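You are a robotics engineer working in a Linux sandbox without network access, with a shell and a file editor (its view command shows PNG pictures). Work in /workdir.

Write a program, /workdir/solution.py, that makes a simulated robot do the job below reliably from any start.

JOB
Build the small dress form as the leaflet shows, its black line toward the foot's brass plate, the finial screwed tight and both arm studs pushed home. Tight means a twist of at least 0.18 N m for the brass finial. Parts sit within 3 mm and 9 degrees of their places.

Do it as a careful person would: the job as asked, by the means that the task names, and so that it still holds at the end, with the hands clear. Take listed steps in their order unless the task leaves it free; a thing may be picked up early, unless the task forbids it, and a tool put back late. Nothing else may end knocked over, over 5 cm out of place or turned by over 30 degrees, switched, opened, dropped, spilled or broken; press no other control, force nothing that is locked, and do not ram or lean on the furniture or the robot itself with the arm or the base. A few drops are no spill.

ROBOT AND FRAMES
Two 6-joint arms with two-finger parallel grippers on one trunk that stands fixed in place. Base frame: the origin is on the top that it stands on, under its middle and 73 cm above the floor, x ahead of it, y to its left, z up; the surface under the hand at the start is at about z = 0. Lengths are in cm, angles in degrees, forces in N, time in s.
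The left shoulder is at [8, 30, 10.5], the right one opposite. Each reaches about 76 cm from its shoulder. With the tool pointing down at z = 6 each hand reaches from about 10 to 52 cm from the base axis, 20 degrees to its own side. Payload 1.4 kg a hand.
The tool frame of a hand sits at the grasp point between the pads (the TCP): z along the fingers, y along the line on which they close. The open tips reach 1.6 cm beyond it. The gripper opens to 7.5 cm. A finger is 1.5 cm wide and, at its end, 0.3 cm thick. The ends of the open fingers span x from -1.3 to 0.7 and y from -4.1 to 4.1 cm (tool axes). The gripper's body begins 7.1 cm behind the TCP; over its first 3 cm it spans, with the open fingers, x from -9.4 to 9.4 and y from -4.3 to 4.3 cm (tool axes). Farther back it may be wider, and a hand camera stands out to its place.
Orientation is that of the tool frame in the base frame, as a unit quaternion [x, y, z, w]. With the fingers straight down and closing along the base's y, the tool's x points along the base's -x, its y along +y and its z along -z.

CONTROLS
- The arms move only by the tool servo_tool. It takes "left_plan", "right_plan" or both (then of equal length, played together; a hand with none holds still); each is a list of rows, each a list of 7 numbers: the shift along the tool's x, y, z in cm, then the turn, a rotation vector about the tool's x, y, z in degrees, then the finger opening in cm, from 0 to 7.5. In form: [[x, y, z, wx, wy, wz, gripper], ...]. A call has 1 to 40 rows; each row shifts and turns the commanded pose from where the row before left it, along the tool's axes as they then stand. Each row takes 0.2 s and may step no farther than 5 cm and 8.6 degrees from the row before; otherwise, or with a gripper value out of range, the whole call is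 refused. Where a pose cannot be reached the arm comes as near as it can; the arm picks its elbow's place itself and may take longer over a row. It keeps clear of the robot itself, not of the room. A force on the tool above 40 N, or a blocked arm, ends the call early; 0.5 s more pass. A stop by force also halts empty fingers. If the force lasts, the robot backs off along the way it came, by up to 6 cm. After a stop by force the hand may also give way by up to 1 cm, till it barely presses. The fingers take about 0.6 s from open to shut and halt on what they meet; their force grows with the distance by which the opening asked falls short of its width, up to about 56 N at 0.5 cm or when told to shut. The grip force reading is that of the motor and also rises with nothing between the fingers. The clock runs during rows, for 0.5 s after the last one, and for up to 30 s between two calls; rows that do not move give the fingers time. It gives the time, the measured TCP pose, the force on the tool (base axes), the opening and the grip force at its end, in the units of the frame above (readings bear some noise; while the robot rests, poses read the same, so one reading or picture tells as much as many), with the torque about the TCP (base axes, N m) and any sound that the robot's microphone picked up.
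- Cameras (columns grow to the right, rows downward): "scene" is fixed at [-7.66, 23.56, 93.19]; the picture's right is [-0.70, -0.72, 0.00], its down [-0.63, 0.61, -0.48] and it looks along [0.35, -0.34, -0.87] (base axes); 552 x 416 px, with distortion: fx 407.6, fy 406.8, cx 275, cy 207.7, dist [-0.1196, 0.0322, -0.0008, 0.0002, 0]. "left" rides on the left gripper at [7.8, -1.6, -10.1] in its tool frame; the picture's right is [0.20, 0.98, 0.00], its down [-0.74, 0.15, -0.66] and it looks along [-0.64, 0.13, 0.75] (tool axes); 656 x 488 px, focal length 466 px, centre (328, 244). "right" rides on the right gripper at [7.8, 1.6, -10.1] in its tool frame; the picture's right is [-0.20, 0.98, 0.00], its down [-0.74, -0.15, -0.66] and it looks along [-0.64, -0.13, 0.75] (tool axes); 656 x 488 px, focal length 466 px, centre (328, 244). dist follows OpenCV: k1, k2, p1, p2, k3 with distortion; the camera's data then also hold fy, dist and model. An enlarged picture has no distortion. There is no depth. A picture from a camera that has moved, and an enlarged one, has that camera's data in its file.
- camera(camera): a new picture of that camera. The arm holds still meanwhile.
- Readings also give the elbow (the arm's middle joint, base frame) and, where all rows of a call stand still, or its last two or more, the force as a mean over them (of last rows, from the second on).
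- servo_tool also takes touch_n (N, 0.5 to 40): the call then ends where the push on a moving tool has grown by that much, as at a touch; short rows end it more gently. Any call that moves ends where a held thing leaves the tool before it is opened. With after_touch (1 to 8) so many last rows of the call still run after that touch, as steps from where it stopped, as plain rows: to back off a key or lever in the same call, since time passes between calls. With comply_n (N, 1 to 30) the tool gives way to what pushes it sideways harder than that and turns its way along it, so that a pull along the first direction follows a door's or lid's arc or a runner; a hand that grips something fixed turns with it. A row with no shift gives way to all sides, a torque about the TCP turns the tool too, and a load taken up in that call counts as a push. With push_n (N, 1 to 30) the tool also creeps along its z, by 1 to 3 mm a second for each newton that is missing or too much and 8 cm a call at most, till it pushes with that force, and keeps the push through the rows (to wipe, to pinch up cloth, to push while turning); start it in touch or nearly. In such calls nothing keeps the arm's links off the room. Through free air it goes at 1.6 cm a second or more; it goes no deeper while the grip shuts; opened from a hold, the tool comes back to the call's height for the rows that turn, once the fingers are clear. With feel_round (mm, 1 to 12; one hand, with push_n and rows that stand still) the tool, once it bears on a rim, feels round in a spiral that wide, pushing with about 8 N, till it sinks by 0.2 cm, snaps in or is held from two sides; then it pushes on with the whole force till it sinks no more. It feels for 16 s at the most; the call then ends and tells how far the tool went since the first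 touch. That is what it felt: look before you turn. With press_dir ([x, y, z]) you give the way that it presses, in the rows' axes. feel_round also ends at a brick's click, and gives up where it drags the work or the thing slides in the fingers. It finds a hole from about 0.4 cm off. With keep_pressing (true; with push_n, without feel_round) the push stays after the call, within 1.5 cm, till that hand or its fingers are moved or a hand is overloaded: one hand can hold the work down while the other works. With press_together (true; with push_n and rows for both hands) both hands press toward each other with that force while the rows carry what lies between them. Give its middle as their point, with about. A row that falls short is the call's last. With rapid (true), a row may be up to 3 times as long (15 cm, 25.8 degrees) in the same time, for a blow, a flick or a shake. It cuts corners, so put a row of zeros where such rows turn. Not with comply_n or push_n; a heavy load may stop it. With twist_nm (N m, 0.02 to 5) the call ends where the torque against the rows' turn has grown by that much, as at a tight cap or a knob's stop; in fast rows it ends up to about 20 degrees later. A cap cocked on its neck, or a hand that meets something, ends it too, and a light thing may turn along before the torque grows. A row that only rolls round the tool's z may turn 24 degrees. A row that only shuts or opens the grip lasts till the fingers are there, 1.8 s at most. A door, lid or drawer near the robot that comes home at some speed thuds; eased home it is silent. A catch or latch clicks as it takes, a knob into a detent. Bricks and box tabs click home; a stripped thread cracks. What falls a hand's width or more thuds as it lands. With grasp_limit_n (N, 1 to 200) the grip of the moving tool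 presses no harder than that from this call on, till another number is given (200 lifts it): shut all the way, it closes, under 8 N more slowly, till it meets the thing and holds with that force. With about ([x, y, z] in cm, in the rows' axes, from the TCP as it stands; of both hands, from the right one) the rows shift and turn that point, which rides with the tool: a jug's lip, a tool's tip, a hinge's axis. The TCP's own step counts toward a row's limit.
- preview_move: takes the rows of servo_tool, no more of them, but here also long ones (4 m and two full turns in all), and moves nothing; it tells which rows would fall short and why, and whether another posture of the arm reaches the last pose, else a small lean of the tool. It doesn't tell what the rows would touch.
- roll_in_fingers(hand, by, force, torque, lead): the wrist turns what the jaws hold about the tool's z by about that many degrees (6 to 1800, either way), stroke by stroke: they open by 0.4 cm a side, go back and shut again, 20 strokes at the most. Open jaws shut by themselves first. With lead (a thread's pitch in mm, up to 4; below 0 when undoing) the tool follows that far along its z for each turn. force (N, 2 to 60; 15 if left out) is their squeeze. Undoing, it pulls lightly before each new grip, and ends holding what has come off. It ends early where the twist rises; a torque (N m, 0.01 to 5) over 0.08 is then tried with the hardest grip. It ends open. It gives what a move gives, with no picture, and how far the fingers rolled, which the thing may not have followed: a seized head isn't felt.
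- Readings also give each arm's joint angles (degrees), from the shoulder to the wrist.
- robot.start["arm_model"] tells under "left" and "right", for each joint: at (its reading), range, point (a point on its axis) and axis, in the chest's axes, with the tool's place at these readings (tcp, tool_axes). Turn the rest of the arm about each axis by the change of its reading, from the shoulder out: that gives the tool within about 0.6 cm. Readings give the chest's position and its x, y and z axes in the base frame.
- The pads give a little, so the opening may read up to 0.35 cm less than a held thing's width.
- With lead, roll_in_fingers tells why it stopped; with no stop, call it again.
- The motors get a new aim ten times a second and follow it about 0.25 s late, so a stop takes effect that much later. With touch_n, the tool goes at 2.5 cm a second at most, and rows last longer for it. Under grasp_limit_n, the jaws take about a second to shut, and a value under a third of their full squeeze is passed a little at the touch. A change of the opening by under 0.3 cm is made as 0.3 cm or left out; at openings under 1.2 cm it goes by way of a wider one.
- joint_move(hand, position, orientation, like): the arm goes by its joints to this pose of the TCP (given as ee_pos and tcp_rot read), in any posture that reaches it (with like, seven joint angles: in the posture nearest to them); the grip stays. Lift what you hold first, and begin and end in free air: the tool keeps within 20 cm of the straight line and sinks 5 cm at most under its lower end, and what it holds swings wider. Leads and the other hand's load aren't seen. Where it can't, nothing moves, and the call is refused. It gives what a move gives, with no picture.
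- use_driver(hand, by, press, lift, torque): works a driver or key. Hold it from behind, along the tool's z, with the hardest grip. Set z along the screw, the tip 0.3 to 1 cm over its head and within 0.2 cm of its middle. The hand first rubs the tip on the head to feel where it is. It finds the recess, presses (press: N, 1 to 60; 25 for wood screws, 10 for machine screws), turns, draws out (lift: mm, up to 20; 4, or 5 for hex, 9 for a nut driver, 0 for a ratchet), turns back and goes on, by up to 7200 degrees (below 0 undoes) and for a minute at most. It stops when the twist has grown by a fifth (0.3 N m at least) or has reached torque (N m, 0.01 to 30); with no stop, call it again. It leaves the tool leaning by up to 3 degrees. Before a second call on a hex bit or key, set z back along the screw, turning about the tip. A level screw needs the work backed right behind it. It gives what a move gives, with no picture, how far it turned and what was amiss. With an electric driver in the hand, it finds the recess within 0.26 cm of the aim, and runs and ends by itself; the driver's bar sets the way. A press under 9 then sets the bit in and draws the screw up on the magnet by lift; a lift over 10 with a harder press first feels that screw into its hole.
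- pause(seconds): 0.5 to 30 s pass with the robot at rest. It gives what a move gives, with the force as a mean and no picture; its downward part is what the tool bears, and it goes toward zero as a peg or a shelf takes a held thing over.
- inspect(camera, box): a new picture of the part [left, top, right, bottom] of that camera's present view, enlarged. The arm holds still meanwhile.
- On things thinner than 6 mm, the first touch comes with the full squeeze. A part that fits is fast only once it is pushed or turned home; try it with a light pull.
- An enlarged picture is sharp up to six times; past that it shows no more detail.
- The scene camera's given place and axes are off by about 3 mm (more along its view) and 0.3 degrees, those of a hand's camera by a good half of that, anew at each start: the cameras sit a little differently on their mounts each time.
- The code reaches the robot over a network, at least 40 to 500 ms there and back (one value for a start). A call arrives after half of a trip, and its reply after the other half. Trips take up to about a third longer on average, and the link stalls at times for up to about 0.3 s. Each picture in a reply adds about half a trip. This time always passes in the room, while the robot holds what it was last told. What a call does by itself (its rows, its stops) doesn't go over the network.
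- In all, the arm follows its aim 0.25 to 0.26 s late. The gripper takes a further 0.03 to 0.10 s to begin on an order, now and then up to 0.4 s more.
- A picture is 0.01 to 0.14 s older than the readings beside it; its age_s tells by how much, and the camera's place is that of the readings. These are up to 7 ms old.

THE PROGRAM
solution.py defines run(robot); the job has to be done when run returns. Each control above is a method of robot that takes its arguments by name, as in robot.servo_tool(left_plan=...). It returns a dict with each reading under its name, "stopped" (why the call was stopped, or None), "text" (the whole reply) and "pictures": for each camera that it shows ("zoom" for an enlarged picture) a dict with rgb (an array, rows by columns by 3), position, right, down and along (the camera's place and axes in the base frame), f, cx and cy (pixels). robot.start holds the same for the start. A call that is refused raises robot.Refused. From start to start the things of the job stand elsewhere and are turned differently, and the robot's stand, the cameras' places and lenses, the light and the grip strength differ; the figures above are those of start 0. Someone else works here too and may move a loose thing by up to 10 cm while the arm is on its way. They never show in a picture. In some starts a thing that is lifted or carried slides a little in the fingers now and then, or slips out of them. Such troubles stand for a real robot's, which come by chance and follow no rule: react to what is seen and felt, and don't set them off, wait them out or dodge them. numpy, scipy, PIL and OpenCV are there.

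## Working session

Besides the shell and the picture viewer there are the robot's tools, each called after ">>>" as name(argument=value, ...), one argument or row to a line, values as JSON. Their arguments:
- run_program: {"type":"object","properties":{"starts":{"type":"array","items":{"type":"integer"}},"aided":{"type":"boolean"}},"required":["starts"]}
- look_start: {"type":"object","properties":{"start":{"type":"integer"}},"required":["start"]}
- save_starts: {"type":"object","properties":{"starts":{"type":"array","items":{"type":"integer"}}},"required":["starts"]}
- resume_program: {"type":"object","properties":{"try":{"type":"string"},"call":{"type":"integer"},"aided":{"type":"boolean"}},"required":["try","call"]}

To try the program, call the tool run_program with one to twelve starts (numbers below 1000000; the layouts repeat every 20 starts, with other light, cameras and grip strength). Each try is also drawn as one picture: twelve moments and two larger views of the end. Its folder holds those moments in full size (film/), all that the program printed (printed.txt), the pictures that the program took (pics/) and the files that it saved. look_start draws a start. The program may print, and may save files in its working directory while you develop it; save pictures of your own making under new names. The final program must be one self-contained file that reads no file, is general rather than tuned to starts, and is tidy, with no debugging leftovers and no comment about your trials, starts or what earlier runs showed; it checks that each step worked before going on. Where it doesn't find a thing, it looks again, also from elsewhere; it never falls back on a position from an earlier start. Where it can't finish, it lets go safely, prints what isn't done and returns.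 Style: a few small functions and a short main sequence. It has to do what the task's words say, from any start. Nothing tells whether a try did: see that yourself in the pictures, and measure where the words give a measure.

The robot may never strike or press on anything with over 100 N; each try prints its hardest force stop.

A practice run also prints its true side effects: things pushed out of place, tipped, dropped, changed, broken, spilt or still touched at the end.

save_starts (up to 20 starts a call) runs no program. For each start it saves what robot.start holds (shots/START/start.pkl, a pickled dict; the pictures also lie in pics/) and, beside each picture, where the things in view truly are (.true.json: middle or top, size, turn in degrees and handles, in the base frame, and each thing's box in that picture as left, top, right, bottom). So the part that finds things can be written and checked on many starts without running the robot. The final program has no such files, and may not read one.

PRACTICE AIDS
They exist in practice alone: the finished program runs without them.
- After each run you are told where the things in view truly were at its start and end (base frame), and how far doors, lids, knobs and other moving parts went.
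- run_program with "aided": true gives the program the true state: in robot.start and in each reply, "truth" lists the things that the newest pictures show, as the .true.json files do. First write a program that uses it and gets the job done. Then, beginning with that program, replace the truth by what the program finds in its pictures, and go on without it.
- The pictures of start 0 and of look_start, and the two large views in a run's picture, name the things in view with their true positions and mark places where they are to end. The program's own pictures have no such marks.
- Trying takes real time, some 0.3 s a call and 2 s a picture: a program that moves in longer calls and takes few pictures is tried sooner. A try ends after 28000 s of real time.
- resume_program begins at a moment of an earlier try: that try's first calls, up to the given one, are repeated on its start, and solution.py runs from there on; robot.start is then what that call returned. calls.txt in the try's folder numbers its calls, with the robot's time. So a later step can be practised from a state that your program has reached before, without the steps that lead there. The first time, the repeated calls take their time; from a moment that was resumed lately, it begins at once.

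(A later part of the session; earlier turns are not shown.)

>>> run_program(
  starts=[49,51,43,41,47,50],
  aided=true,
)

```text
start 49: the program crashed; ended at 480 s after 302 calls; force stops 0; side effects: fm holder is still touched; picture: runs/046_start49/film.png
truly, at the start (base frame, cm): black foot middle [38.6, -11.9, 1.7], turned 95.0 degrees; column middle [38.0, -32.6, 13.5], turned -107.0 degrees; turned stem middle [17.8, -52.0, 1.9], turned -29.0 degrees; hem plate middle [14.6, -7.2, 0.4], turned 65.0 degrees; hip section middle [49.6, 21.6, 1.8], turned 100.0 degrees; waist section middle [42.0, -50.7, 1.6], turned -144.0 degrees; rib section middle [9.5, 7.8, 1.0], turned -59.0 degrees; shoulder section middle [37.3, 26.3, 1.7], turned -42.0 degrees; neck section middle [19.2, -23.8, 0.9], turned 145.0 degrees; neck plate middle [16.4, -38.1, 0.4], turned -73.0 degrees; arm stud middle [32.0, -28.8, 4.0], turned 73.0 degrees; brass finial middle [29.4, -47.5, 1.4], turned -146.0 degrees; parts holder middle [35.1, -31.7, 2.5], turned -107.0 degrees
truly, at the end (base frame, cm): black foot middle [25.8, 1.4, 1.7], turned 84.0 degrees; column middle [25.8, 1.4, 14.1], turned -95.0 degrees; turned stem middle [17.8, -52.0, 1.9], turned -29.0 degrees; hem plate middle [14.6, -7.2, 0.4], turned 65.0 degrees; hip section middle [49.6, 21.6, 1.8], turned 100.0 degrees; waist section middle [42.0, -50.7, 1.6], turned -144.0 degrees; rib section middle [9.5, 7.8, 1.0], turned -59.0 degrees; bust section middle [37.5, 13.8, 1.3], turned 167.0 degrees; shoulder section middle [37.3, 26.3, 1.7], turned -42.0 degrees; neck section middle [19.2, -23.8, 0.9], turned 145.0 degrees; neck plate middle [16.4, -38.1, 0.4], turned -73.0 degrees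; arm stud middle [33.2, -29.1, 4.0], turned 131.0 degrees; arm stud middle [32.2, -32.7, 4.0], turned 21.0 degrees; brass finial middle [29.4, -47.5, 1.4], turned -146.0 degrees; parts holder middle [36.4, -31.9, 2.5], turned -105.0 degrees; dress form leaflet middle [62.1, -11.1, 13.3], turned -86.0 degrees
TROUBLE 1 174 291.10 the foot is not where it was < set_column join line_up triangulate
found again foot [26.27  0.26  0.  ] 0.00
TROUBLE 2 202 329.60 the foot is not where it was < set_column join line_up triangulate
found again foot [26.27  0.26  0.  ] 0.00
TROUBLE 3 230 368.80 the foot is not where it was < set_column join line_up triangulate
found again foot [26.27  0.26  0.  ] 0.00
Traceback (most recent call last):
  File "solution.py", line 2636, in run
    locate(arm,'holder',IN_HAND);d0=(arm.tool@arm.hold-arm.places["holder"]@RACKED[name])[:3,3]@axis
    ~~~~~~^^^^^^^^^^^^^^^^^^^^^^
  File "solution.py", line 1318, in locate
    raise Lost(name)
<run_path>.Lost: the holder is not where it was

start 51: the program crashed; ended at 755 s after 581 calls; force stops 0; side effects: none; picture: runs/046_start51/film.png
truly, at the start (base frame, cm): black foot middle [36.5, 17.0, 1.7], turned -89.0 degrees; column middle [47.1, -5.1, 13.5], turned -98.0 degrees; hem plate middle [22.4, 17.3, 0.4], turned 108.0 degrees; hip section middle [49.2, 52.7, 1.8], turned -162.0 degrees; waist section middle [48.0, -21.8, 1.6], turned 171.0 degrees; rib section middle [19.9, 35.6, 1.0], turned 61.0 degrees; bust section middle [33.9, 40.2, 1.3], turned -23.0 degrees; shoulder section middle [46.1, 41.7, 1.7], turned 97.0 degrees; neck section middle [23.5, -13.2, 0.9], turned 89.0 degrees; neck plate middle [25.9, -3.4, 0.4], turned -57.0 degrees; arm stud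 middle [40.6, -2.2, 4.0], turned 82.0 degrees; arm stud middle [40.1, -5.9, 4.0], turned 82.0 degrees; brass finial middle [23.7, 6.9, 1.4], turned -129.0 degrees; dress form leaflet middle [62.6, 19.4, 13.3], turned -90.0 degrees; parts holder middle [44.1, -4.6, 2.5], turned -98.0 degrees
truly, at the end (base frame, cm): black foot middle [28.5, -3.6, 1.7], turned -77.0 degrees; column middle [28.5, -3.6, 14.1], turned -77.0 degrees; turned stem middle [26.7, -25.4, 1.9], turned -101.0 degrees; hem plate middle [22.4, 17.3, 0.4], turned 108.0 degrees; hip section middle [49.2, 52.7, 1.8], turned -162.0 degrees; rib section middle [19.9, 35.6, 1.0], turned 61.0 degrees; bust section middle [33.9, 40.2, 1.3], turned -23.0 degrees; shoulder section middle [46.1, 41.7, 1.7], turned 97.0 degrees; neck plate middle [27.6, -20.6, 0.4], turned -145.0 degrees; arm stud middle [41.9, 0.8, 4.0], turned 151.0 degrees; arm stud middle [37.5, 20.5, 1.1], turned -111.0 degrees; brass finial middle [23.7, 6.9, 1.4], turned -129.0 degrees; parts holder middle [45.1, -1.9, 2.5], turned -103.0 degrees; dress form leaflet middle [62.6, 19.4, 13.3], turned -90.0 degrees
TROUBLE 1 548 725.40 no way to take the stud 2 < <lambda> bring next_move
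TROUBLE 2 554 730.10 no way to take the stud 2 < <lambda> bring next_move
TROUBLE 3 560 735.20 no way to take the stud 2 < <lambda> bring next_move
TROUBLE 4 566 740.50 no way to take the stud 2 < <lambda> bring next_move
TROUBLE 5 572 745.60 no way to take the stud 2 < <lambda> bring next_move
TROUBLE 6 578 750.80 no way to take the stud 2 < <lambda> bring next_move
Traceback (most recent call last):
  File "solution.py", line 2646, in run
    persist(c,lambda c:bring(c,name,lambda s:np.where(gap(p,s)[0]>8,0,np.inf)))
    ~~~~~~~^^^^^^^^^^^^^^^^^^^^^^^^^^^^^^^^^^^^^^^^^^^^^^^^^^^^^^^^^^^^^^^^^^^^
  File "solution.py", line 2487, in persist
    raise trouble
  File "solution.py", line 2483, in persist
    return step(cell, *names)
  File "solution.py", line 2646, in <lambda>
    persist(c,lambda c:bring(c,name,lambda s:np.where(gap(p,s)[0]>8,0,np.inf)))
                       ~~~~~^^^^^^^^^^^^^^^^^^^^^^^^^^^^^^^^^^^^^^^^^^^^^^^^^^
  File "solution.py", line 1759, in bring
    move = next_move(cell, name, spots, ends)
  File "solution.py", line 1702, in next_move
    raise Trouble(f"no way to take the {name}")
<run_path>.Trouble: no way to take the stud 2

start 43: the program crashed; ended at 2037 s after 1312 calls; force stops 0; side effects: none; picture: runs/046_start43/film.png
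truly, at the start (base frame, cm): black foot middle [36.0, 11.1, 1.7], turned -177.0 degrees; column middle [46.7, -5.7, 13.5], turned -88.0 degrees; turned stem middle [10.0, -1.5, 1.9], turned 114.0 degrees; hem plate middle [15.6, 21.6, 0.4], turned -102.0 degrees; hip section middle [27.5, 43.6, 1.8], turned 77.0 degrees; waist section middle [40.1, -20.1, 1.6], turned -34.0 degrees; rib section middle [41.7, 26.4, 1.0], turned 43.0 degrees; bust section middle [13.0, 43.5, 1.3], turned -98.0 degrees; shoulder section middle [42.4, 50.9, 1.7], turned -34.0 degrees; neck section middle [46.1, 11.9, 0.9], turned 178.0 degrees; neck plate middle [15.9, 3.2, 0.4], turned -87.0 degrees; arm stud middle [39.8, -4.1, 4.0], turned 92.0 degrees; arm stud middle [40.0, -7.8, 4.0], turned 92.0 degrees; brass finial middle [34.0, -3.7, 1.4], turned 16.0 degrees; dress form leaflet middle [62.5, 21.1, 13.3], turned -94.0 degrees; parts holder middle [43.7, -5.8, 2.5], turned -88.0 degrees
truly, at the end (base frame, cm): black foot middle [23.6, 1.4, 1.7], turned 102.0 degrees; column middle [23.6, 1.5, 14.1], turned -79.0 degrees; turned stem middle [41.6, 43.2, 1.9], turned -6.0 degrees; hem plate middle [17.3, 18.6, 0.4], turned -101.0 degrees; hip section middle [27.5, 43.6, 1.8], turned 77.0 degrees; waist section middle [40.1, -20.1, 1.6], turned -34.0 degrees; rib section middle [41.7, 26.4, 1.0], turned 43.0 degrees; bust section middle [13.0, 43.5, 1.3], turned -98.0 degrees; shoulder section middle [42.4, 50.9, 1.7], turned -34.0 degrees; neck section middle [46.1, 11.9, 0.9], turned 178.0 degrees; neck plate middle [28.3, 23.0, 0.4], turned -175.0 degrees; arm stud middle [41.7, 4.8, 0.9], turned -69.0 degrees; arm stud middle [40.2, -13.8, 0.9], turned 111.0 degrees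; brass finial middle [34.0, -3.7, 1.4], turned 16.0 degrees; parts holder middle [49.1, -2.1, 2.5], turned -83.0 degrees; dress form leaflet middle [64.2, 21.7, 13.3], turned -90.0 degrees
TROUBLE 1 866 1241.20 the stud 1 does not come out of the holder < <lambda> bring take draw_out
TROUBLE 2 1025 1443.10 the stud 1 is not where it was < <lambda> bring take draw_out
TROUBLE 3 1159 1722.90 cannot find the stud 1 < recover find_again
TROUBLE 4 1171 1735.70 the stud 1 is not where it was < stand_up look_over
TROUBLE 5 1297 2017.50 cannot find the stud 1 < recover find_again
TROUBLE 6 1309 2031.30 the stud 1 is not where it was < stand_up look_over
Traceback (most recent call last):
  File "solution.py", line 2646, in run
    persist(c,lambda c:bring(c,name,lambda s:np.where(gap(p,s)[0]>8,0,np.inf)))
    ~~~~~~~^^^^^^^^^^^^^^^^^^^^^^^^^^^^^^^^^^^^^^^^^^^^^^^^^^^^^^^^^^^^^^^^^^^^
  File "solution.py", line 2487, in persist
    raise trouble
  File "solution.py", line 2482, in persist
    stand_up(cell, name)
    ~~~~~~~~^^^^^^^^^^^^
  File "solution.py", line 1786, in stand_up
    pitch = look_over(cell, name)
  File "solution.py", line 1778, in look_over
    raise Lost(name)
<run_path>.Lost: the stud 1 is not where it was

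start 41: the program crashed; ended at 929 s after 667 calls; force stops 0; side effects: none; picture: runs/046_start41/film.png
truly, at the start (base frame, cm): black foot middle [23.5, -0.2, 1.7], turned 37.0 degrees; column middle [36.8, -18.4, 13.5], turned -94.0 degrees; turned stem middle [18.8, -41.2, 1.9], turned 47.0 degrees; hem plate middle [25.4, 28.4, 0.4], turned -61.0 degrees; hip section middle [39.5, 23.0, 1.8], turned 55.0 degrees; waist section middle [40.6, -46.6, 1.6], turned -55.0 degrees; rib section middle [38.4, -2.7, 1.0], turned -101.0 degrees; bust section middle [24.9, 40.4, 1.3], turned -142.0 degrees; shoulder section middle [44.8, 7.7, 1.7], turned -112.0 degrees; neck section middle [30.3, -33.5, 0.9], turned -107.0 degrees; neck plate middle [64.5, -34.4, 0.4], turned -150.0 degrees; arm stud middle [30.1, -16.1, 4.0], turned 86.0 degrees; brass finial middle [17.9, -20.4, 1.4], turned 10.0 degrees; parts holder middle [33.8, -18.2, 2.5], turned -94.0 degrees; dress form leaflet middle [64.0, -4.1, 13.3], turned -89.0 degrees
truly, at the end (base frame, cm): black foot middle [20.5, -1.8, 1.7], turned 78.0 degrees; column middle [20.5, -1.8, 14.1], turned -102.0 degrees; turned stem middle [18.8, -41.2, 1.9], turned 47.0 degrees; hem plate middle [25.4, 28.4, 0.4], turned -61.0 degrees; hip section middle [39.5, 23.0, 1.8], turned 55.0 degrees; waist section middle [40.6, -46.6, 1.6], turned -55.0 degrees; rib section middle [38.4, -2.7, 1.0], turned -101.0 degrees; bust section middle [24.9, 40.4, 1.3], turned -142.0 degrees; shoulder section middle [44.8, 7.7, 1.7], turned -112.0 degrees; neck section middle [30.3, -33.5, 0.9], turned -107.0 degrees; neck plate middle [64.5, -34.4, 0.4], turned -150.0 degrees; arm stud middle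 [30.9, -18.1, 4.0], turned 156.0 degrees; arm stud middle [30.9, -24.3, 1.9], turned -174.0 degrees; brass finial middle [17.9, -20.4, 1.4], turned 10.0 degrees; parts holder middle [34.3, -20.7, 2.5], turned -101.0 degrees; dress form leaflet middle [64.0, -4.1, 13.3], turned -89.0 degrees
TROUBLE 1 634 892.60 no way to take the stud 1 < <lambda> bring next_move
TROUBLE 2 640 898.20 no way to take the stud 1 < <lambda> bring next_move
TROUBLE 3 646 904.70 no way to take the stud 1 < <lambda> bring next_move
TROUBLE 4 652 911.10 no way to take the stud 1 < <lambda> bring next_move
TROUBLE 5 658 917.20 no way to take the stud 1 < <lambda> bring next_move
TROUBLE 6 664 923.40 no way to take the stud 1 < <lambda> bring next_move
Traceback (most recent call last):
  File "solution.py", line 2646, in run
    persist(c,lambda c:bring(c,name,lambda s:np.where(gap(p,s)[0]>8,0,np.inf)))
    ~~~~~~~^^^^^^^^^^^^^^^^^^^^^^^^^^^^^^^^^^^^^^^^^^^^^^^^^^^^^^^^^^^^^^^^^^^^
  File "solution.py", line 2487, in persist
    raise trouble
  File "solution.py", line 2483, in persist
    return step(cell, *names)
  File "solution.py", line 2646, in <lambda>
    persist(c,lambda c:bring(c,name,lambda s:np.where(gap(p,s)[0]>8,0,np.inf)))
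                       ~~~~~^^^^^^^^^^^^^^^^^^^^^^^^^^^^^^^^^^^^^^^^^^^^^^^^^^
  File "solution.py", line 1759, in bring
    move = next_move(cell, name, spots, ends)
  File "solution.py", line 1702, in next_move
    raise Trouble(f"no way to take the {name}")
<run_path>.Trouble: no way to take the stud 1

start 47: the program crashed; ended at 596 s after 378 calls; force stops 0; side effects: none; picture: runs/046_start47/film.png
truly, at the start (base frame, cm): black foot middle [35.1, 9.3, 1.7], turned 178.0 degrees; column middle [42.1, -4.9, 13.5], turned -85.0 degrees; turned stem middle [33.4, 29.1, 1.9], turned -134.0 degrees; hem plate middle [4.2, 15.2, 0.4], turned 164.0 degrees; hip section middle [22.2, 18.7, 1.8], turned -98.0 degrees; waist section middle [19.0, -29.3, 1.6], turned 149.0 degrees; rib section middle [23.4, -1.2, 1.0], turned -87.0 degrees; bust section middle [24.7, 40.5, 1.3], turned 33.0 degrees; shoulder section middle [35.9, 37.7, 1.7], turned 48.0 degrees; neck section middle [33.3, -17.8, 0.9], turned 18.0 degrees; neck plate middle [26.2, -11.6, 0.4], turned -130.0 degrees; arm stud middle [35.2, -3.7, 4.0], turned 95.0 degrees; arm stud middle [35.5, -7.4, 4.0], turned 95.0 degrees; brass finial middle [49.6, -18.7, 1.4], turned 76.0 degrees; parts holder middle [39.1, -5.2, 2.5], turned -85.0 degrees; dress form leaflet middle [59.1, 9.4, 13.3], turned -91.0 degrees
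truly, at the end (base frame, cm): black foot middle [21.6, 0.6, 1.7], turned -96.0 degrees; column middle [21.7, 0.6, 14.1], turned -96.0 degrees; turned stem middle [33.4, 29.1, 1.9], turned -134.0 degrees; hem plate middle [7.1, 12.4, 0.4], turned 164.0 degrees; hip section middle [22.2, 18.7, 1.8], turned -98.0 degrees; waist section middle [19.0, -29.3, 1.6], turned 149.0 degrees; rib section middle [17.7, -15.0, 1.0], turned -123.0 degrees; bust section middle [24.7, 40.5, 1.3], turned 33.0 degrees; shoulder section middle [35.9, 37.7, 1.7], turned 48.0 degrees; neck section middle [33.3, -17.8, 0.9], turned 18.0 degrees; neck plate middle [26.2, -11.6, 0.4], turned -130.0 degrees; arm stud middle [34.8, -2.1, 4.0], turned 119.0 degrees; arm stud middle [35.6, -5.8, 4.0], turned 25.0 degrees; brass finial middle [49.6, -18.7, 1.4], turned 76.0 degrees; parts holder middle [38.9, -3.2, 2.5], turned -78.0 degrees; dress form leaflet middle [59.1, 9.4, 13.3], turned -91.0 degrees
TROUBLE 1 241 416.90 the foot is not where it was < place_foot bring take close_on locate
found again foot [41.19  7.88  0.  ] 0.00
Traceback (most recent call last):
  File "solution.py", line 2636, in run
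    locate(arm,'holder',IN_HAND);d0=(arm.tool@arm.hold-arm.places["holder"]@RACKED[name])[:3,3]@axis
    ~~~~~~^^^^^^^^^^^^^^^^^^^^^^
  File "solution.py", line 1318, in locate
    raise Lost(name)
<run_path>.Lost: the holder is not where it was

start 50: the program crashed; ended at 841 s after 522 calls; force stops 0; side effects: none; picture: runs/046_start50/film.png
truly, at the start (base frame, cm): black foot middle [44.3, 10.8, 1.7], turned -153.0 degrees; column middle [29.0, -5.0, 13.5], turned -135.0 degrees; turned stem middle [8.6, 4.7, 1.9], turned -72.0 degrees; hem plate middle [33.1, 23.3, 0.4], turned 47.0 degrees; hip section middle [42.4, 33.3, 1.8], turned -53.0 degrees; waist section middle [17.8, -11.5, 1.6], turned 42.0 degrees; rib section middle [24.8, 13.7, 1.0], turned -18.0 degrees; bust section middle [30.1, 51.4, 1.3], turned -95.0 degrees; shoulder section middle [60.3, 21.2, 1.7], turned -22.0 degrees; neck section middle [39.0, -2.6, 0.9], turned 108.0 degrees; neck plate middle [16.3, 1.2, 0.4], turned -1.0 degrees; arm stud middle [22.9, -1.5, 4.0], turned 45.0 degrees; brass finial middle [31.7, -21.3, 1.4], turned -42.0 degrees; parts holder middle [26.9, -2.8, 2.5], turned -135.0 degrees; dress form leaflet middle [58.9, -3.6, 13.3], turned -136.0 degrees
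truly, at the end (base frame, cm): black foot middle [31.5, 12.4, 1.7], turned 121.0 degrees; column middle [36.8, -21.2, 1.0], turned -179.0 degrees; turned stem middle [8.6, 4.7, 1.9], turned -72.0 degrees; hem plate middle [31.3, 30.7, 0.4], turned -76.0 degrees; hip section middle [42.4, 33.3, 1.8], turned -53.0 degrees; waist section middle [17.8, -11.5, 1.6], turned 42.0 degrees; rib section middle [27.2, 41.2, 1.0], turned -12.0 degrees; bust section middle [30.1, 51.4, 1.3], turned -95.0 degrees; shoulder section middle [60.3, 21.2, 1.7], turned -22.0 degrees; neck section middle [39.0, -2.6, 0.9], turned 108.0 degrees; neck plate middle [16.3, 1.2, 0.4], turned -1.0 degrees; arm stud middle [25.5, -4.3, 4.0], turned 157.0 degrees; arm stud middle [24.9, -8.4, 3.9], turned 15.0 degrees; brass finial middle [28.7, -21.6, 1.4], turned -55.0 degrees; parts holder middle [28.9, -6.8, 2.5], turned -99.0 degrees; dress form leaflet middle [58.9, -3.6, 13.3], turned -136.0 degrees
TROUBLE 1 283 403.30 the holder is not where it was < set_column fetch take draw_out close_on locate
TROUBLE 2 414 666.90 cannot find the holder < recover find_again
TROUBLE 3 425 682.10 the holder is not where it was < set_column fetch take draw_out close_on look_down_at locate
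found again holder [29.35 -7.01  0.  ] 0.00
gone finial [ 0.03 -0.01 -0.01]
found again finial [ 29.26 -21.81   0.  ] 0.00
TROUBLE 4 461 761.90 the holder is not where it was < set_column fetch take draw_out close_on look_down_at locate
found again holder [29.3  -7.05  0.  ] 0.00
TROUBLE 5 489 799.60 the holder is not where it was < set_column fetch take draw_out close_on locate
found again holder [29.26 -7.13  0.  ] 0.00
TROUBLE 6 519 839.20 the holder is not where it was < set_column fetch take draw_out close_on locate
Traceback (most recent call last):
  File "solution.py", line 2627, in run
    for st in list(STEPS.values())[:3]: persist(c,*st)
                                        ~~~~~~~^^^^^^^
  File "solution.py", line 2487, in persist
    raise trouble
  File "solution.py", line 2483, in persist
    return step(cell, *names)
  File "solution.py", line 1960, in set_column
    arm = fetch(cell, "column")
  File "solution.py", line 1933, in fetch
    take(grips[grip], name)
    ~~~~^^^^^^^^^^^^^^^^^^^
  File "solution.py", line 1444, in take
    draw_out(grip, name)
    ~~~~~~~~^^^^^^^^^^^^
  File "solution.py", line 1418, in draw_out
    close_on(grip._replace(grasp=up(0.35 if attempt % 3 else 0.15) @ grip.grasp), name)
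    ~~~~~~~~^^^^^^^^^^^^^^^^^^^^^^^^^^^^^^^^^^^^^^^^^^^^^^^^^^^^^^^^^^^^^^^^^^^^^^^^^^^
  File "solution.py", line 1354, in close_on
    locate(arm, name)
    ~~~~~~^^^^^^^^^^^
  File "solution.py", line 1318, in locate
    raise Lost(name)
<run_path>.Lost: the holder is not where it was
```

```bash
cd /workdir && wc -l src/*.py && ls tools
```

```text
   366 src/arm.py
    95 src/calib.py
    94 src/dv.py
   111 src/e0.py
   142 src/find.py
   317 src/hand.py
   183 src/job.py
   124 src/kin.py
   249 src/main.py
   203 src/plan.py
   173 src/see.py
   157 src/shapes.py
   301 src/stud.py
   143 src/survey.py
    73 src/world.py
     0 src/x0.py
    20 src/x1.py
    24 src/x10.py
    12 src/x11.py
    13 src/x12.py
     6 src/x13.py
    12 src/x14.py
    12 src/x15.py
    12 src/x16.py
    14 src/x17.py
    14 src/x18.py
     5 src/x19.py
     9 src/x2.py
    15 src/x20.py
    23 src/x21.py
    26 src/x22.py
    37 src/x3.py
    19 src/x4.py
    14 src/x5.py
    27 src/x6.py
    31 src/x7.py
    33 src/x8.py
    16 src/x9.py
  3125 total
all.py
all.sh
b.sh
cal.py
crop.py
d2.py
dev.py
ed.py
fitarm.py
fitshape.py
mont.py
off.py
sim.py
```

```bash
cd /workdir && cat src/kin.py src/shapes.py
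```

```text
import re
from collections import namedtuple
from contextlib import contextmanager, suppress
from copy import copy
from functools import cached_property, partial

import cv2
import numpy as np
from scipy.linalg import block_diag
from scipy.optimize import least_squares
from scipy.spatial.distance import cdist
from scipy.spatial.transform import Rotation

BASE = {"left": np.array([6.0, 30.0, 10.5]), "right": np.array([6.0, -30.0, 10.5])}
UPPER, FORE, FORE_BEND, WRIST = 26.4, np.hypot(24.5, 6.0), np.degrees(np.arctan2(6.0, 24.5)), 7.4
TOOL = np.array([4.4, 0.0, 16.63])
Q_LOW = np.array([-148.0, -88, 2, -88, -88, -118])
Q_HIGH = np.array([148.0, 118, 175, 88, 88, 118])


def rot(axis, degrees):
    """Rotation matrices about x (0), y (1) or z (2); degrees may be an array."""
    a = np.radians(degrees)
    m = np.zeros(np.shape(a) + (3, 3))
    i, j = (axis + 1) % 3, (axis + 2) % 3
    m[..., axis, axis] = 1
    m[..., i, i] = m[..., j, j] = np.cos(a)
    m[..., j, i] = np.sin(a)
    m[..., i, j] = -np.sin(a)
    return m


def pose(position=(0, 0, 0), rotation=np.eye(3)):
    shape = np.broadcast_shapes(np.shape(position)[:-1], np.shape(rotation)[:-2])
    m = np.zeros(shape + (4, 4))
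    m[..., :3, :3], m[..., :3, 3], m[..., 3, 3] = rotation, position, 1
    return m


def inv(m):
    return np.linalg.inv(m)


def unit(vector):
    return vector / np.linalg.norm(vector)


def rotvec(rotation):
    return Rotation.from_matrix(rotation[..., :3, :3]).as_rotvec(degrees=True)


def turn(vector):
    return Rotation.from_rotvec(vector, degrees=True).as_matrix()


def apply(frames, points):
    return np.asarray(points, float) @ np.swapaxes(frames[..., :3, :3], -1, -2) + frames[..., None, :3, 3]


def between(a, b, shares):
    step = inv(a) @ b
    shares = np.asarray(shares)[:, None]
    return a @ pose(step[:3, 3] * shares, turn(rotvec(step) * shares))


def gap(a, b):
    step = inv(a) @ b
    return np.linalg.norm(step[..., :3, 3], axis=-1), np.linalg.norm(rotvec(step), axis=-1)


def heading_of(frame):
    return np.degrees(np.arctan2(frame[..., 1, 0], frame[..., 0, 0]))


def wrap(degrees, period=360):
    return (degrees + period / 2) % period - period / 2


def chain(hand, q):
    """Shoulder, elbow, wrist and hand joint places and the tool pose for joint angles q."""
    q = np.asarray(q, float)
    r = rot(2, q[..., 0])
    shoulder = BASE[hand] + r @ [2.0, 0, 0]
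    r = r @ rot(1, q[..., 1])
    elbow = shoulder + r @ [0, 0, UPPER]
    r = r @ rot(1, q[..., 2])
    wrist = elbow + r @ [-6.0, 0, 24.5]
    r = r @ rot(1, q[..., 3])
    root = wrist + r @ [0, 0, WRIST]
    r = r @ rot(0, q[..., 4]) @ rot(2, q[..., 5])
    return shoulder, elbow, wrist, root, pose(root + r @ TOOL, r)


def forward(hand, q):
    return chain(hand, q)[4]


def inverse(hand, tool):
    """Joint angles for tool poses, and their room to the nearest limit in degrees."""
    r = tool[..., :3, :3]
    root = tool[..., :3, 3] - r @ TOOL - BASE[hand]
    yaw = np.degrees(np.arctan2(root[..., 1], root[..., 0]))
    r = rot(2, -yaw) @ r
    side = np.degrees(np.arcsin(np.clip(-r[..., 1, 2], -1, 1)))
    pitch = np.arctan2(r[..., 0, 2], r[..., 2, 2])
    pitch = (pitch + np.pi / 4) % (2 * np.pi) - np.pi / 4
    roll = np.degrees(np.arctan2(r[..., 1, 0], r[..., 1, 1]))
    out = np.hypot(root[..., 0], root[..., 1]) - 2.0 - WRIST * np.sin(pitch)
    up = root[..., 2] - WRIST * np.cos(pitch)
    cosine = (out**2 + up**2 - UPPER**2 - FORE**2) / (2 * UPPER * FORE)
    bend = np.arccos(np.clip(cosine, -1, 1))
    shoulder = np.degrees(np.arctan2(out, up) - np.arctan2(FORE * np.sin(bend), UPPER + FORE * np.cos(bend)))
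    elbow = np.degrees(bend) + FORE_BEND
    q = np.stack([yaw, shoulder, elbow, np.degrees(pitch) - shoulder - elbow, side, roll], -1)
    room = np.minimum(q - Q_LOW, Q_HIGH - q).min(-1)
    return q, np.minimum(room, (0.95 - cosine) * 100)


def jacobian(hand, q, point=None):
    """Motion of a point on the tool (m) and the tool's turn (rad) for each radian of each joint."""
    tool, moved = forward(hand, q), forward(hand, q + 0.01 * np.eye(6))
    point = np.r_[tool[:3, 3] if point is None else point, 1]
    step = moved @ inv(tool)
    return np.c_[(step @ point - point)[:, :3] / 100, np.radians(rotvec(step))].T / np.radians(0.01)


# ---------------------------------------------------------------- shapes

SLICES = ("hem plate", "hip", "waist", "rib", "bust", "shoulder")
LINED = SLICES[1:]
ROUND = ("stem", "neck", "neck plate", "finial")
LOOSE = (*SLICES, *ROUND)
STUDS = ("stud 1", "stud 2")
SQUARE, OVAL = 200, 2.33
SLOT, BORE = (0.75, 0.55, SQUARE), (0.9, 0.9, 2)
# The body of the form: height, half length, depth to the front (the black line, at -y) and to the back.
BODY = [(0, 4.26, 2.6, 3.0), (1.5, 4.36, 2.7, 3.1), (2.7, 4.23, 2.66, 2.94), (3.6, 4.0, 2.6, 2.7),
        (5.2, 3.33, 2.29, 2.15), (6.0, 3.0, 2.0, 1.95), (6.8, 3.12, 2.18, 2.05), (7.8, 3.33, 2.37, 2.15),
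        (8.8, 3.6, 2.68, 2.33), (9.6, 3.75, 2.95, 2.42), (10.1, 3.86, 3.28, 2.45), (10.6, 3.97, 3.1, 2.42),
        (11.4, 4.2, 2.7, 2.4), (13.0, 4.64, 2.03, 2.22), (13.9, 4.43, 1.66, 1.85), (14.4, 3.34, 1.5, 1.6),
        (14.8, 1.68, 1.4, 1.4)]


def ring(z, a, b, power, back=None):
    angle = np.linspace(0, 2 * np.pi, 48, endpoint=False)
    x, y = np.cos(angle), np.sin(angle)
    radius = (np.abs(x)**power + np.abs(y)**power)**(-1 / power)
    return np.c_[a * radius * x, np.where(y > 0, back or b, b) * radius * y, np.full(48, z)]


def solid(rings, hole=None):
    """Rings of points from bottom to top, closed at the ends or by a hole down their middle."""
    ends = [ring(r[0, 2], *hole) if hole else ring(0, 0.001, 0.001, 2) + r.mean(0) for r in (rings[-1], rings[0])]
    return np.array([*rings, *ends])


def box(x, y, a, b, low, high, *hole):
    return solid([ring(z, a, b, SQUARE) for z in (low, high)], *hole)[:, 6::12] + [x, y, 0]


def turned(profile, *hole):
    return solid([ring(z, radius, radius, 2) for z, radius in profile], *hole)


def section(low, high, ends=9.0):
    """The slice of the body between two heights, cut flat at its ends."""
    return solid([ring(z - low, a, front, OVAL, back).clip([-ends, -9, -9], [ends, 9, 9])
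                  for z, a, front, back in BODY if low <= z <= high], SLOT)


class Mesh:
    """Triangles, and the edges that can show in a picture with the normals of the faces beside them."""

    def __init__(self, solids):
        self.count = min(200 + 200 * len(solids), 1500)
        triangles, edges = [], []
        for a in solids:
            b, d = np.roll(a, -1, 1), np.roll(a, -1, 0)
            c = np.roll(b, -1, 0)
            normal = np.cross(c - a, d - b)
            normal /= np.linalg.norm(normal, axis=-1, keepdims=True) + 1e-12
            triangles += [np.stack(corners, 2).reshape(-1, 3, 3) for corners in ((a, b, c), (a, c, d))]
            edges += [np.stack([a, end, normal, np.roll(normal, 1, k)], 2).reshape(-1, 4, 3)
                      for k, end in enumerate((b, d))]
        self.triangles, self.edges = np.concatenate(triangles), np.concatenate(edges)
        self.sharp = (self.edges[:, 2] * self.edges[:, 3]).sum(1) < 0.8

    def hides(self, eye, points):
        corners = self.triangles - eye
        sides = np.cross(np.roll(corners, -1, 1), corners)
        volume = (sides[:, 0] * corners[:, 2]).sum(1)
        weights = (sides[volume > 1e-6] / volume[volume > 1e-6, None, None]).astype("f4")
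        rays = (points - eye).astype("f4")
        a, b, c = (weights[:, k] @ rays.T for k in range(3))
        return ((a > 0) & (b > 0) & (c > 0) & (a + b + c > 1 + 0.2 / np.linalg.norm(rays, axis=1))).any(0)

    def outline(self, eye, count):
        """Points on the edges that are seen from the eye, and the edges' directions."""
        start, end = self.edges[:, 0], self.edges[:, 1]
        facing = (self.edges[:, 2:] @ (eye - start)[..., None])[..., 0] > 0
        shown = np.where(self.sharp, facing.any(1), facing[:, 0] != facing[:, 1])
        start, along = start[shown], (end - start)[shown]
        length = np.linalg.norm(np.cross(along, start - eye), axis=1) / ((start + along / 2 - eye)**2).sum(1)
        total = np.r_[0, np.cumsum(length)]
        at = np.interp((np.arange(count) + 0.5) / count * total[-1], total, np.arange(len(total)))
        points, along = start[at.astype(int)] + (at % 1)[:, None] * along[at.astype(int)], along[at.astype(int)]
        seen = ~self.hides(eye, points)
        return points[seen], along[seen]


def sideways(heading, out, y, z, droop=0):
    return pose([0, y, 0], rot(2, heading)) @ pose([out, 0, z], rot(1, 90 + droop))


# Where things sit: the stud holes in the shoulder, the parts in the holder and the parts on the foot.
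STUD_HOLES = [sideways(heading, 4, 0, 1.28) for heading in (0, 180)]
RACKED = {"column": pose([0, 3, 0.85]), "stud 1": sideways(0, 0.45, -3.8, 4.05, 3),
          "stud 2": sideways(180, 0.45, -3.8, 4.05, 3)}
SEATS = {"column": 1.4, "stem": 3.8, "hem plate": 7.6, "hip": 8.4, "waist": 12.0, "rib": 15.2, "bust": 17.2,
         "shoulder": 19.8, "neck": 23.2, "neck plate": 24.9, "finial": 25.7}
HOLE = turned([(0, 0.4), (0.01, 0.4)])
SHAPES = {
    "foot": [turned([(0, 6.75), (1.1, 6.75), (1.4, 5.9)]), box(0, 0, 1.7, 1.5, 1.4, 3.35, SLOT),
             box(0, -4.0, 2.2, 1.0, 1.4, 1.44)],
    "holder": [box(0, 0, 5.02, 6, 0, 0.74), box(0, 3, 1.7, 1.5, 0.8, 2.8, SLOT), box(0, -3.8, 2, 1, 0.8, 5)],
    "column": [box(0, 0, 0.7, 0.5, 0, 2), turned([(2, 1.4), (2.4, 1.4)]), box(0, 0, 0.7, 0.5, 2.4, 24),
               turned([(24, 0.3), (25.1, 0.3), (25.3, 0.17)])],
    "stem": [turned([(0, 1.65), (0.58, 1.65), (0.83, 1.4), (1.5, 1.67), (1.9, 1.67), (3, 1.34), (3.27, 1.65),
                     (3.8, 1.65)], BORE)],
    "hem plate": [solid([ring(z, 4.34, 2.86, OVAL) for z in (0, 0.8)], SLOT)],
    "hip": [section(0, 3.6)],
    "waist": [section(3.6, 6.8)],
    "rib": [section(6.8, 8.8)],
    "bust": [section(8.8, 11.4, 4)],
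    "shoulder": [section(11.4, 14.8, 4), *(apply(hole, HOLE) for hole in STUD_HOLES)],
    "hole": [HOLE],
    "neck": [turned([(0, 1.45), (1.7, 1.36)], BORE)],
    "neck plate": [turned([(0, 1.73), (0.8, 1.73)], BORE)],
    "finial": [turned([(0, 1.23), (0.28, 1.23), (0.7, 0.78), (1.3, 1.32), (2.08, 1.32), (2.3, 1.13), (2.7, 0.34)])],
    "stud": [turned([(1.6, 1.03), (2.65, 1.03), (2.8, 0.8)]), turned([(0, 0.35), (1.6, 0.35)])],
}
SHAPES["leaflet"] = [box(0, 15.25, 21, 15.25, -0.3, 0) @ rot(0, 60).T + [0, -9.6, 0.15]]
SHAPES["stud 1"] = SHAPES["stud 2"] = SHAPES["stud"]
MESHES = {name: Mesh(solids) for name, solids in SHAPES.items()}


def finger_solids(opening):
    levels = ((-7.1, 0.67, -7.3, 2.65), (-4.78, 0.73, -5.17, 2.11), (-1.35, 0.74, -2.72, 0.67),
              (0.27, 0.67, -1.59, 0.43), (1.49, 0.63, -0.45, 0.25))
    rings = [np.repeat([(front, thick, z), (back, min(thick, 0.3), z), (back, 0, z), (front, 0, z)], 12, 0)
             for z, front, back, thick in levels]
    finger = solid(rings)[:, 6::12] + [0, opening / 2, 0]
    return [finger, finger[:, ::-1] * [1, -1, 1]]


def joined(places):
    """One mesh for several things; slices that are stacked make one solid, as their seams do not show."""
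    solids = [apply(place, part) for name, place in places.items() for part in SHAPES[name][name in LINED:]]
    body = [apply(places[name], SHAPES[name][0]) for name in LINED if name in places]
    if body:
        solids.append(np.vstack([*(rings[:-3] for rings in body[:-1]), body[-1][:-1], body[0][-1:]]))
    return Mesh(solids)


def near_sight_lines(eye, points, middles, radii):
    """For each ball and point, whether the ball meets the line from the eye to the point."""
    length = np.linalg.norm(points - eye, axis=1)
    along = (middles - eye) @ (points - eye).T / length
    spare = np.square(radii) - ((middles - eye)**2).sum(1)
    return (along - along.clip(0, length))**2 - along**2 < spare[:, None]


def behind_things(places, eye, points, skip):
    hidden = np.zeros(len(points), bool)
    for name, place in places.items():
        corners = MESHES[name].edges[:, 0]
        middle = apply(place, (corners.min(0) + corners.max(0)) / 2)
        near = near_sight_lines(eye, points, middle, np.linalg.norm(np.ptp(corners, axis=0)) / 2)[0]
        if name not in skip and near.any():
            hidden[near] |= MESHES[name].hides(apply(inv(place), eye)[0], apply(inv(place), points[near]))
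    return hidden
```

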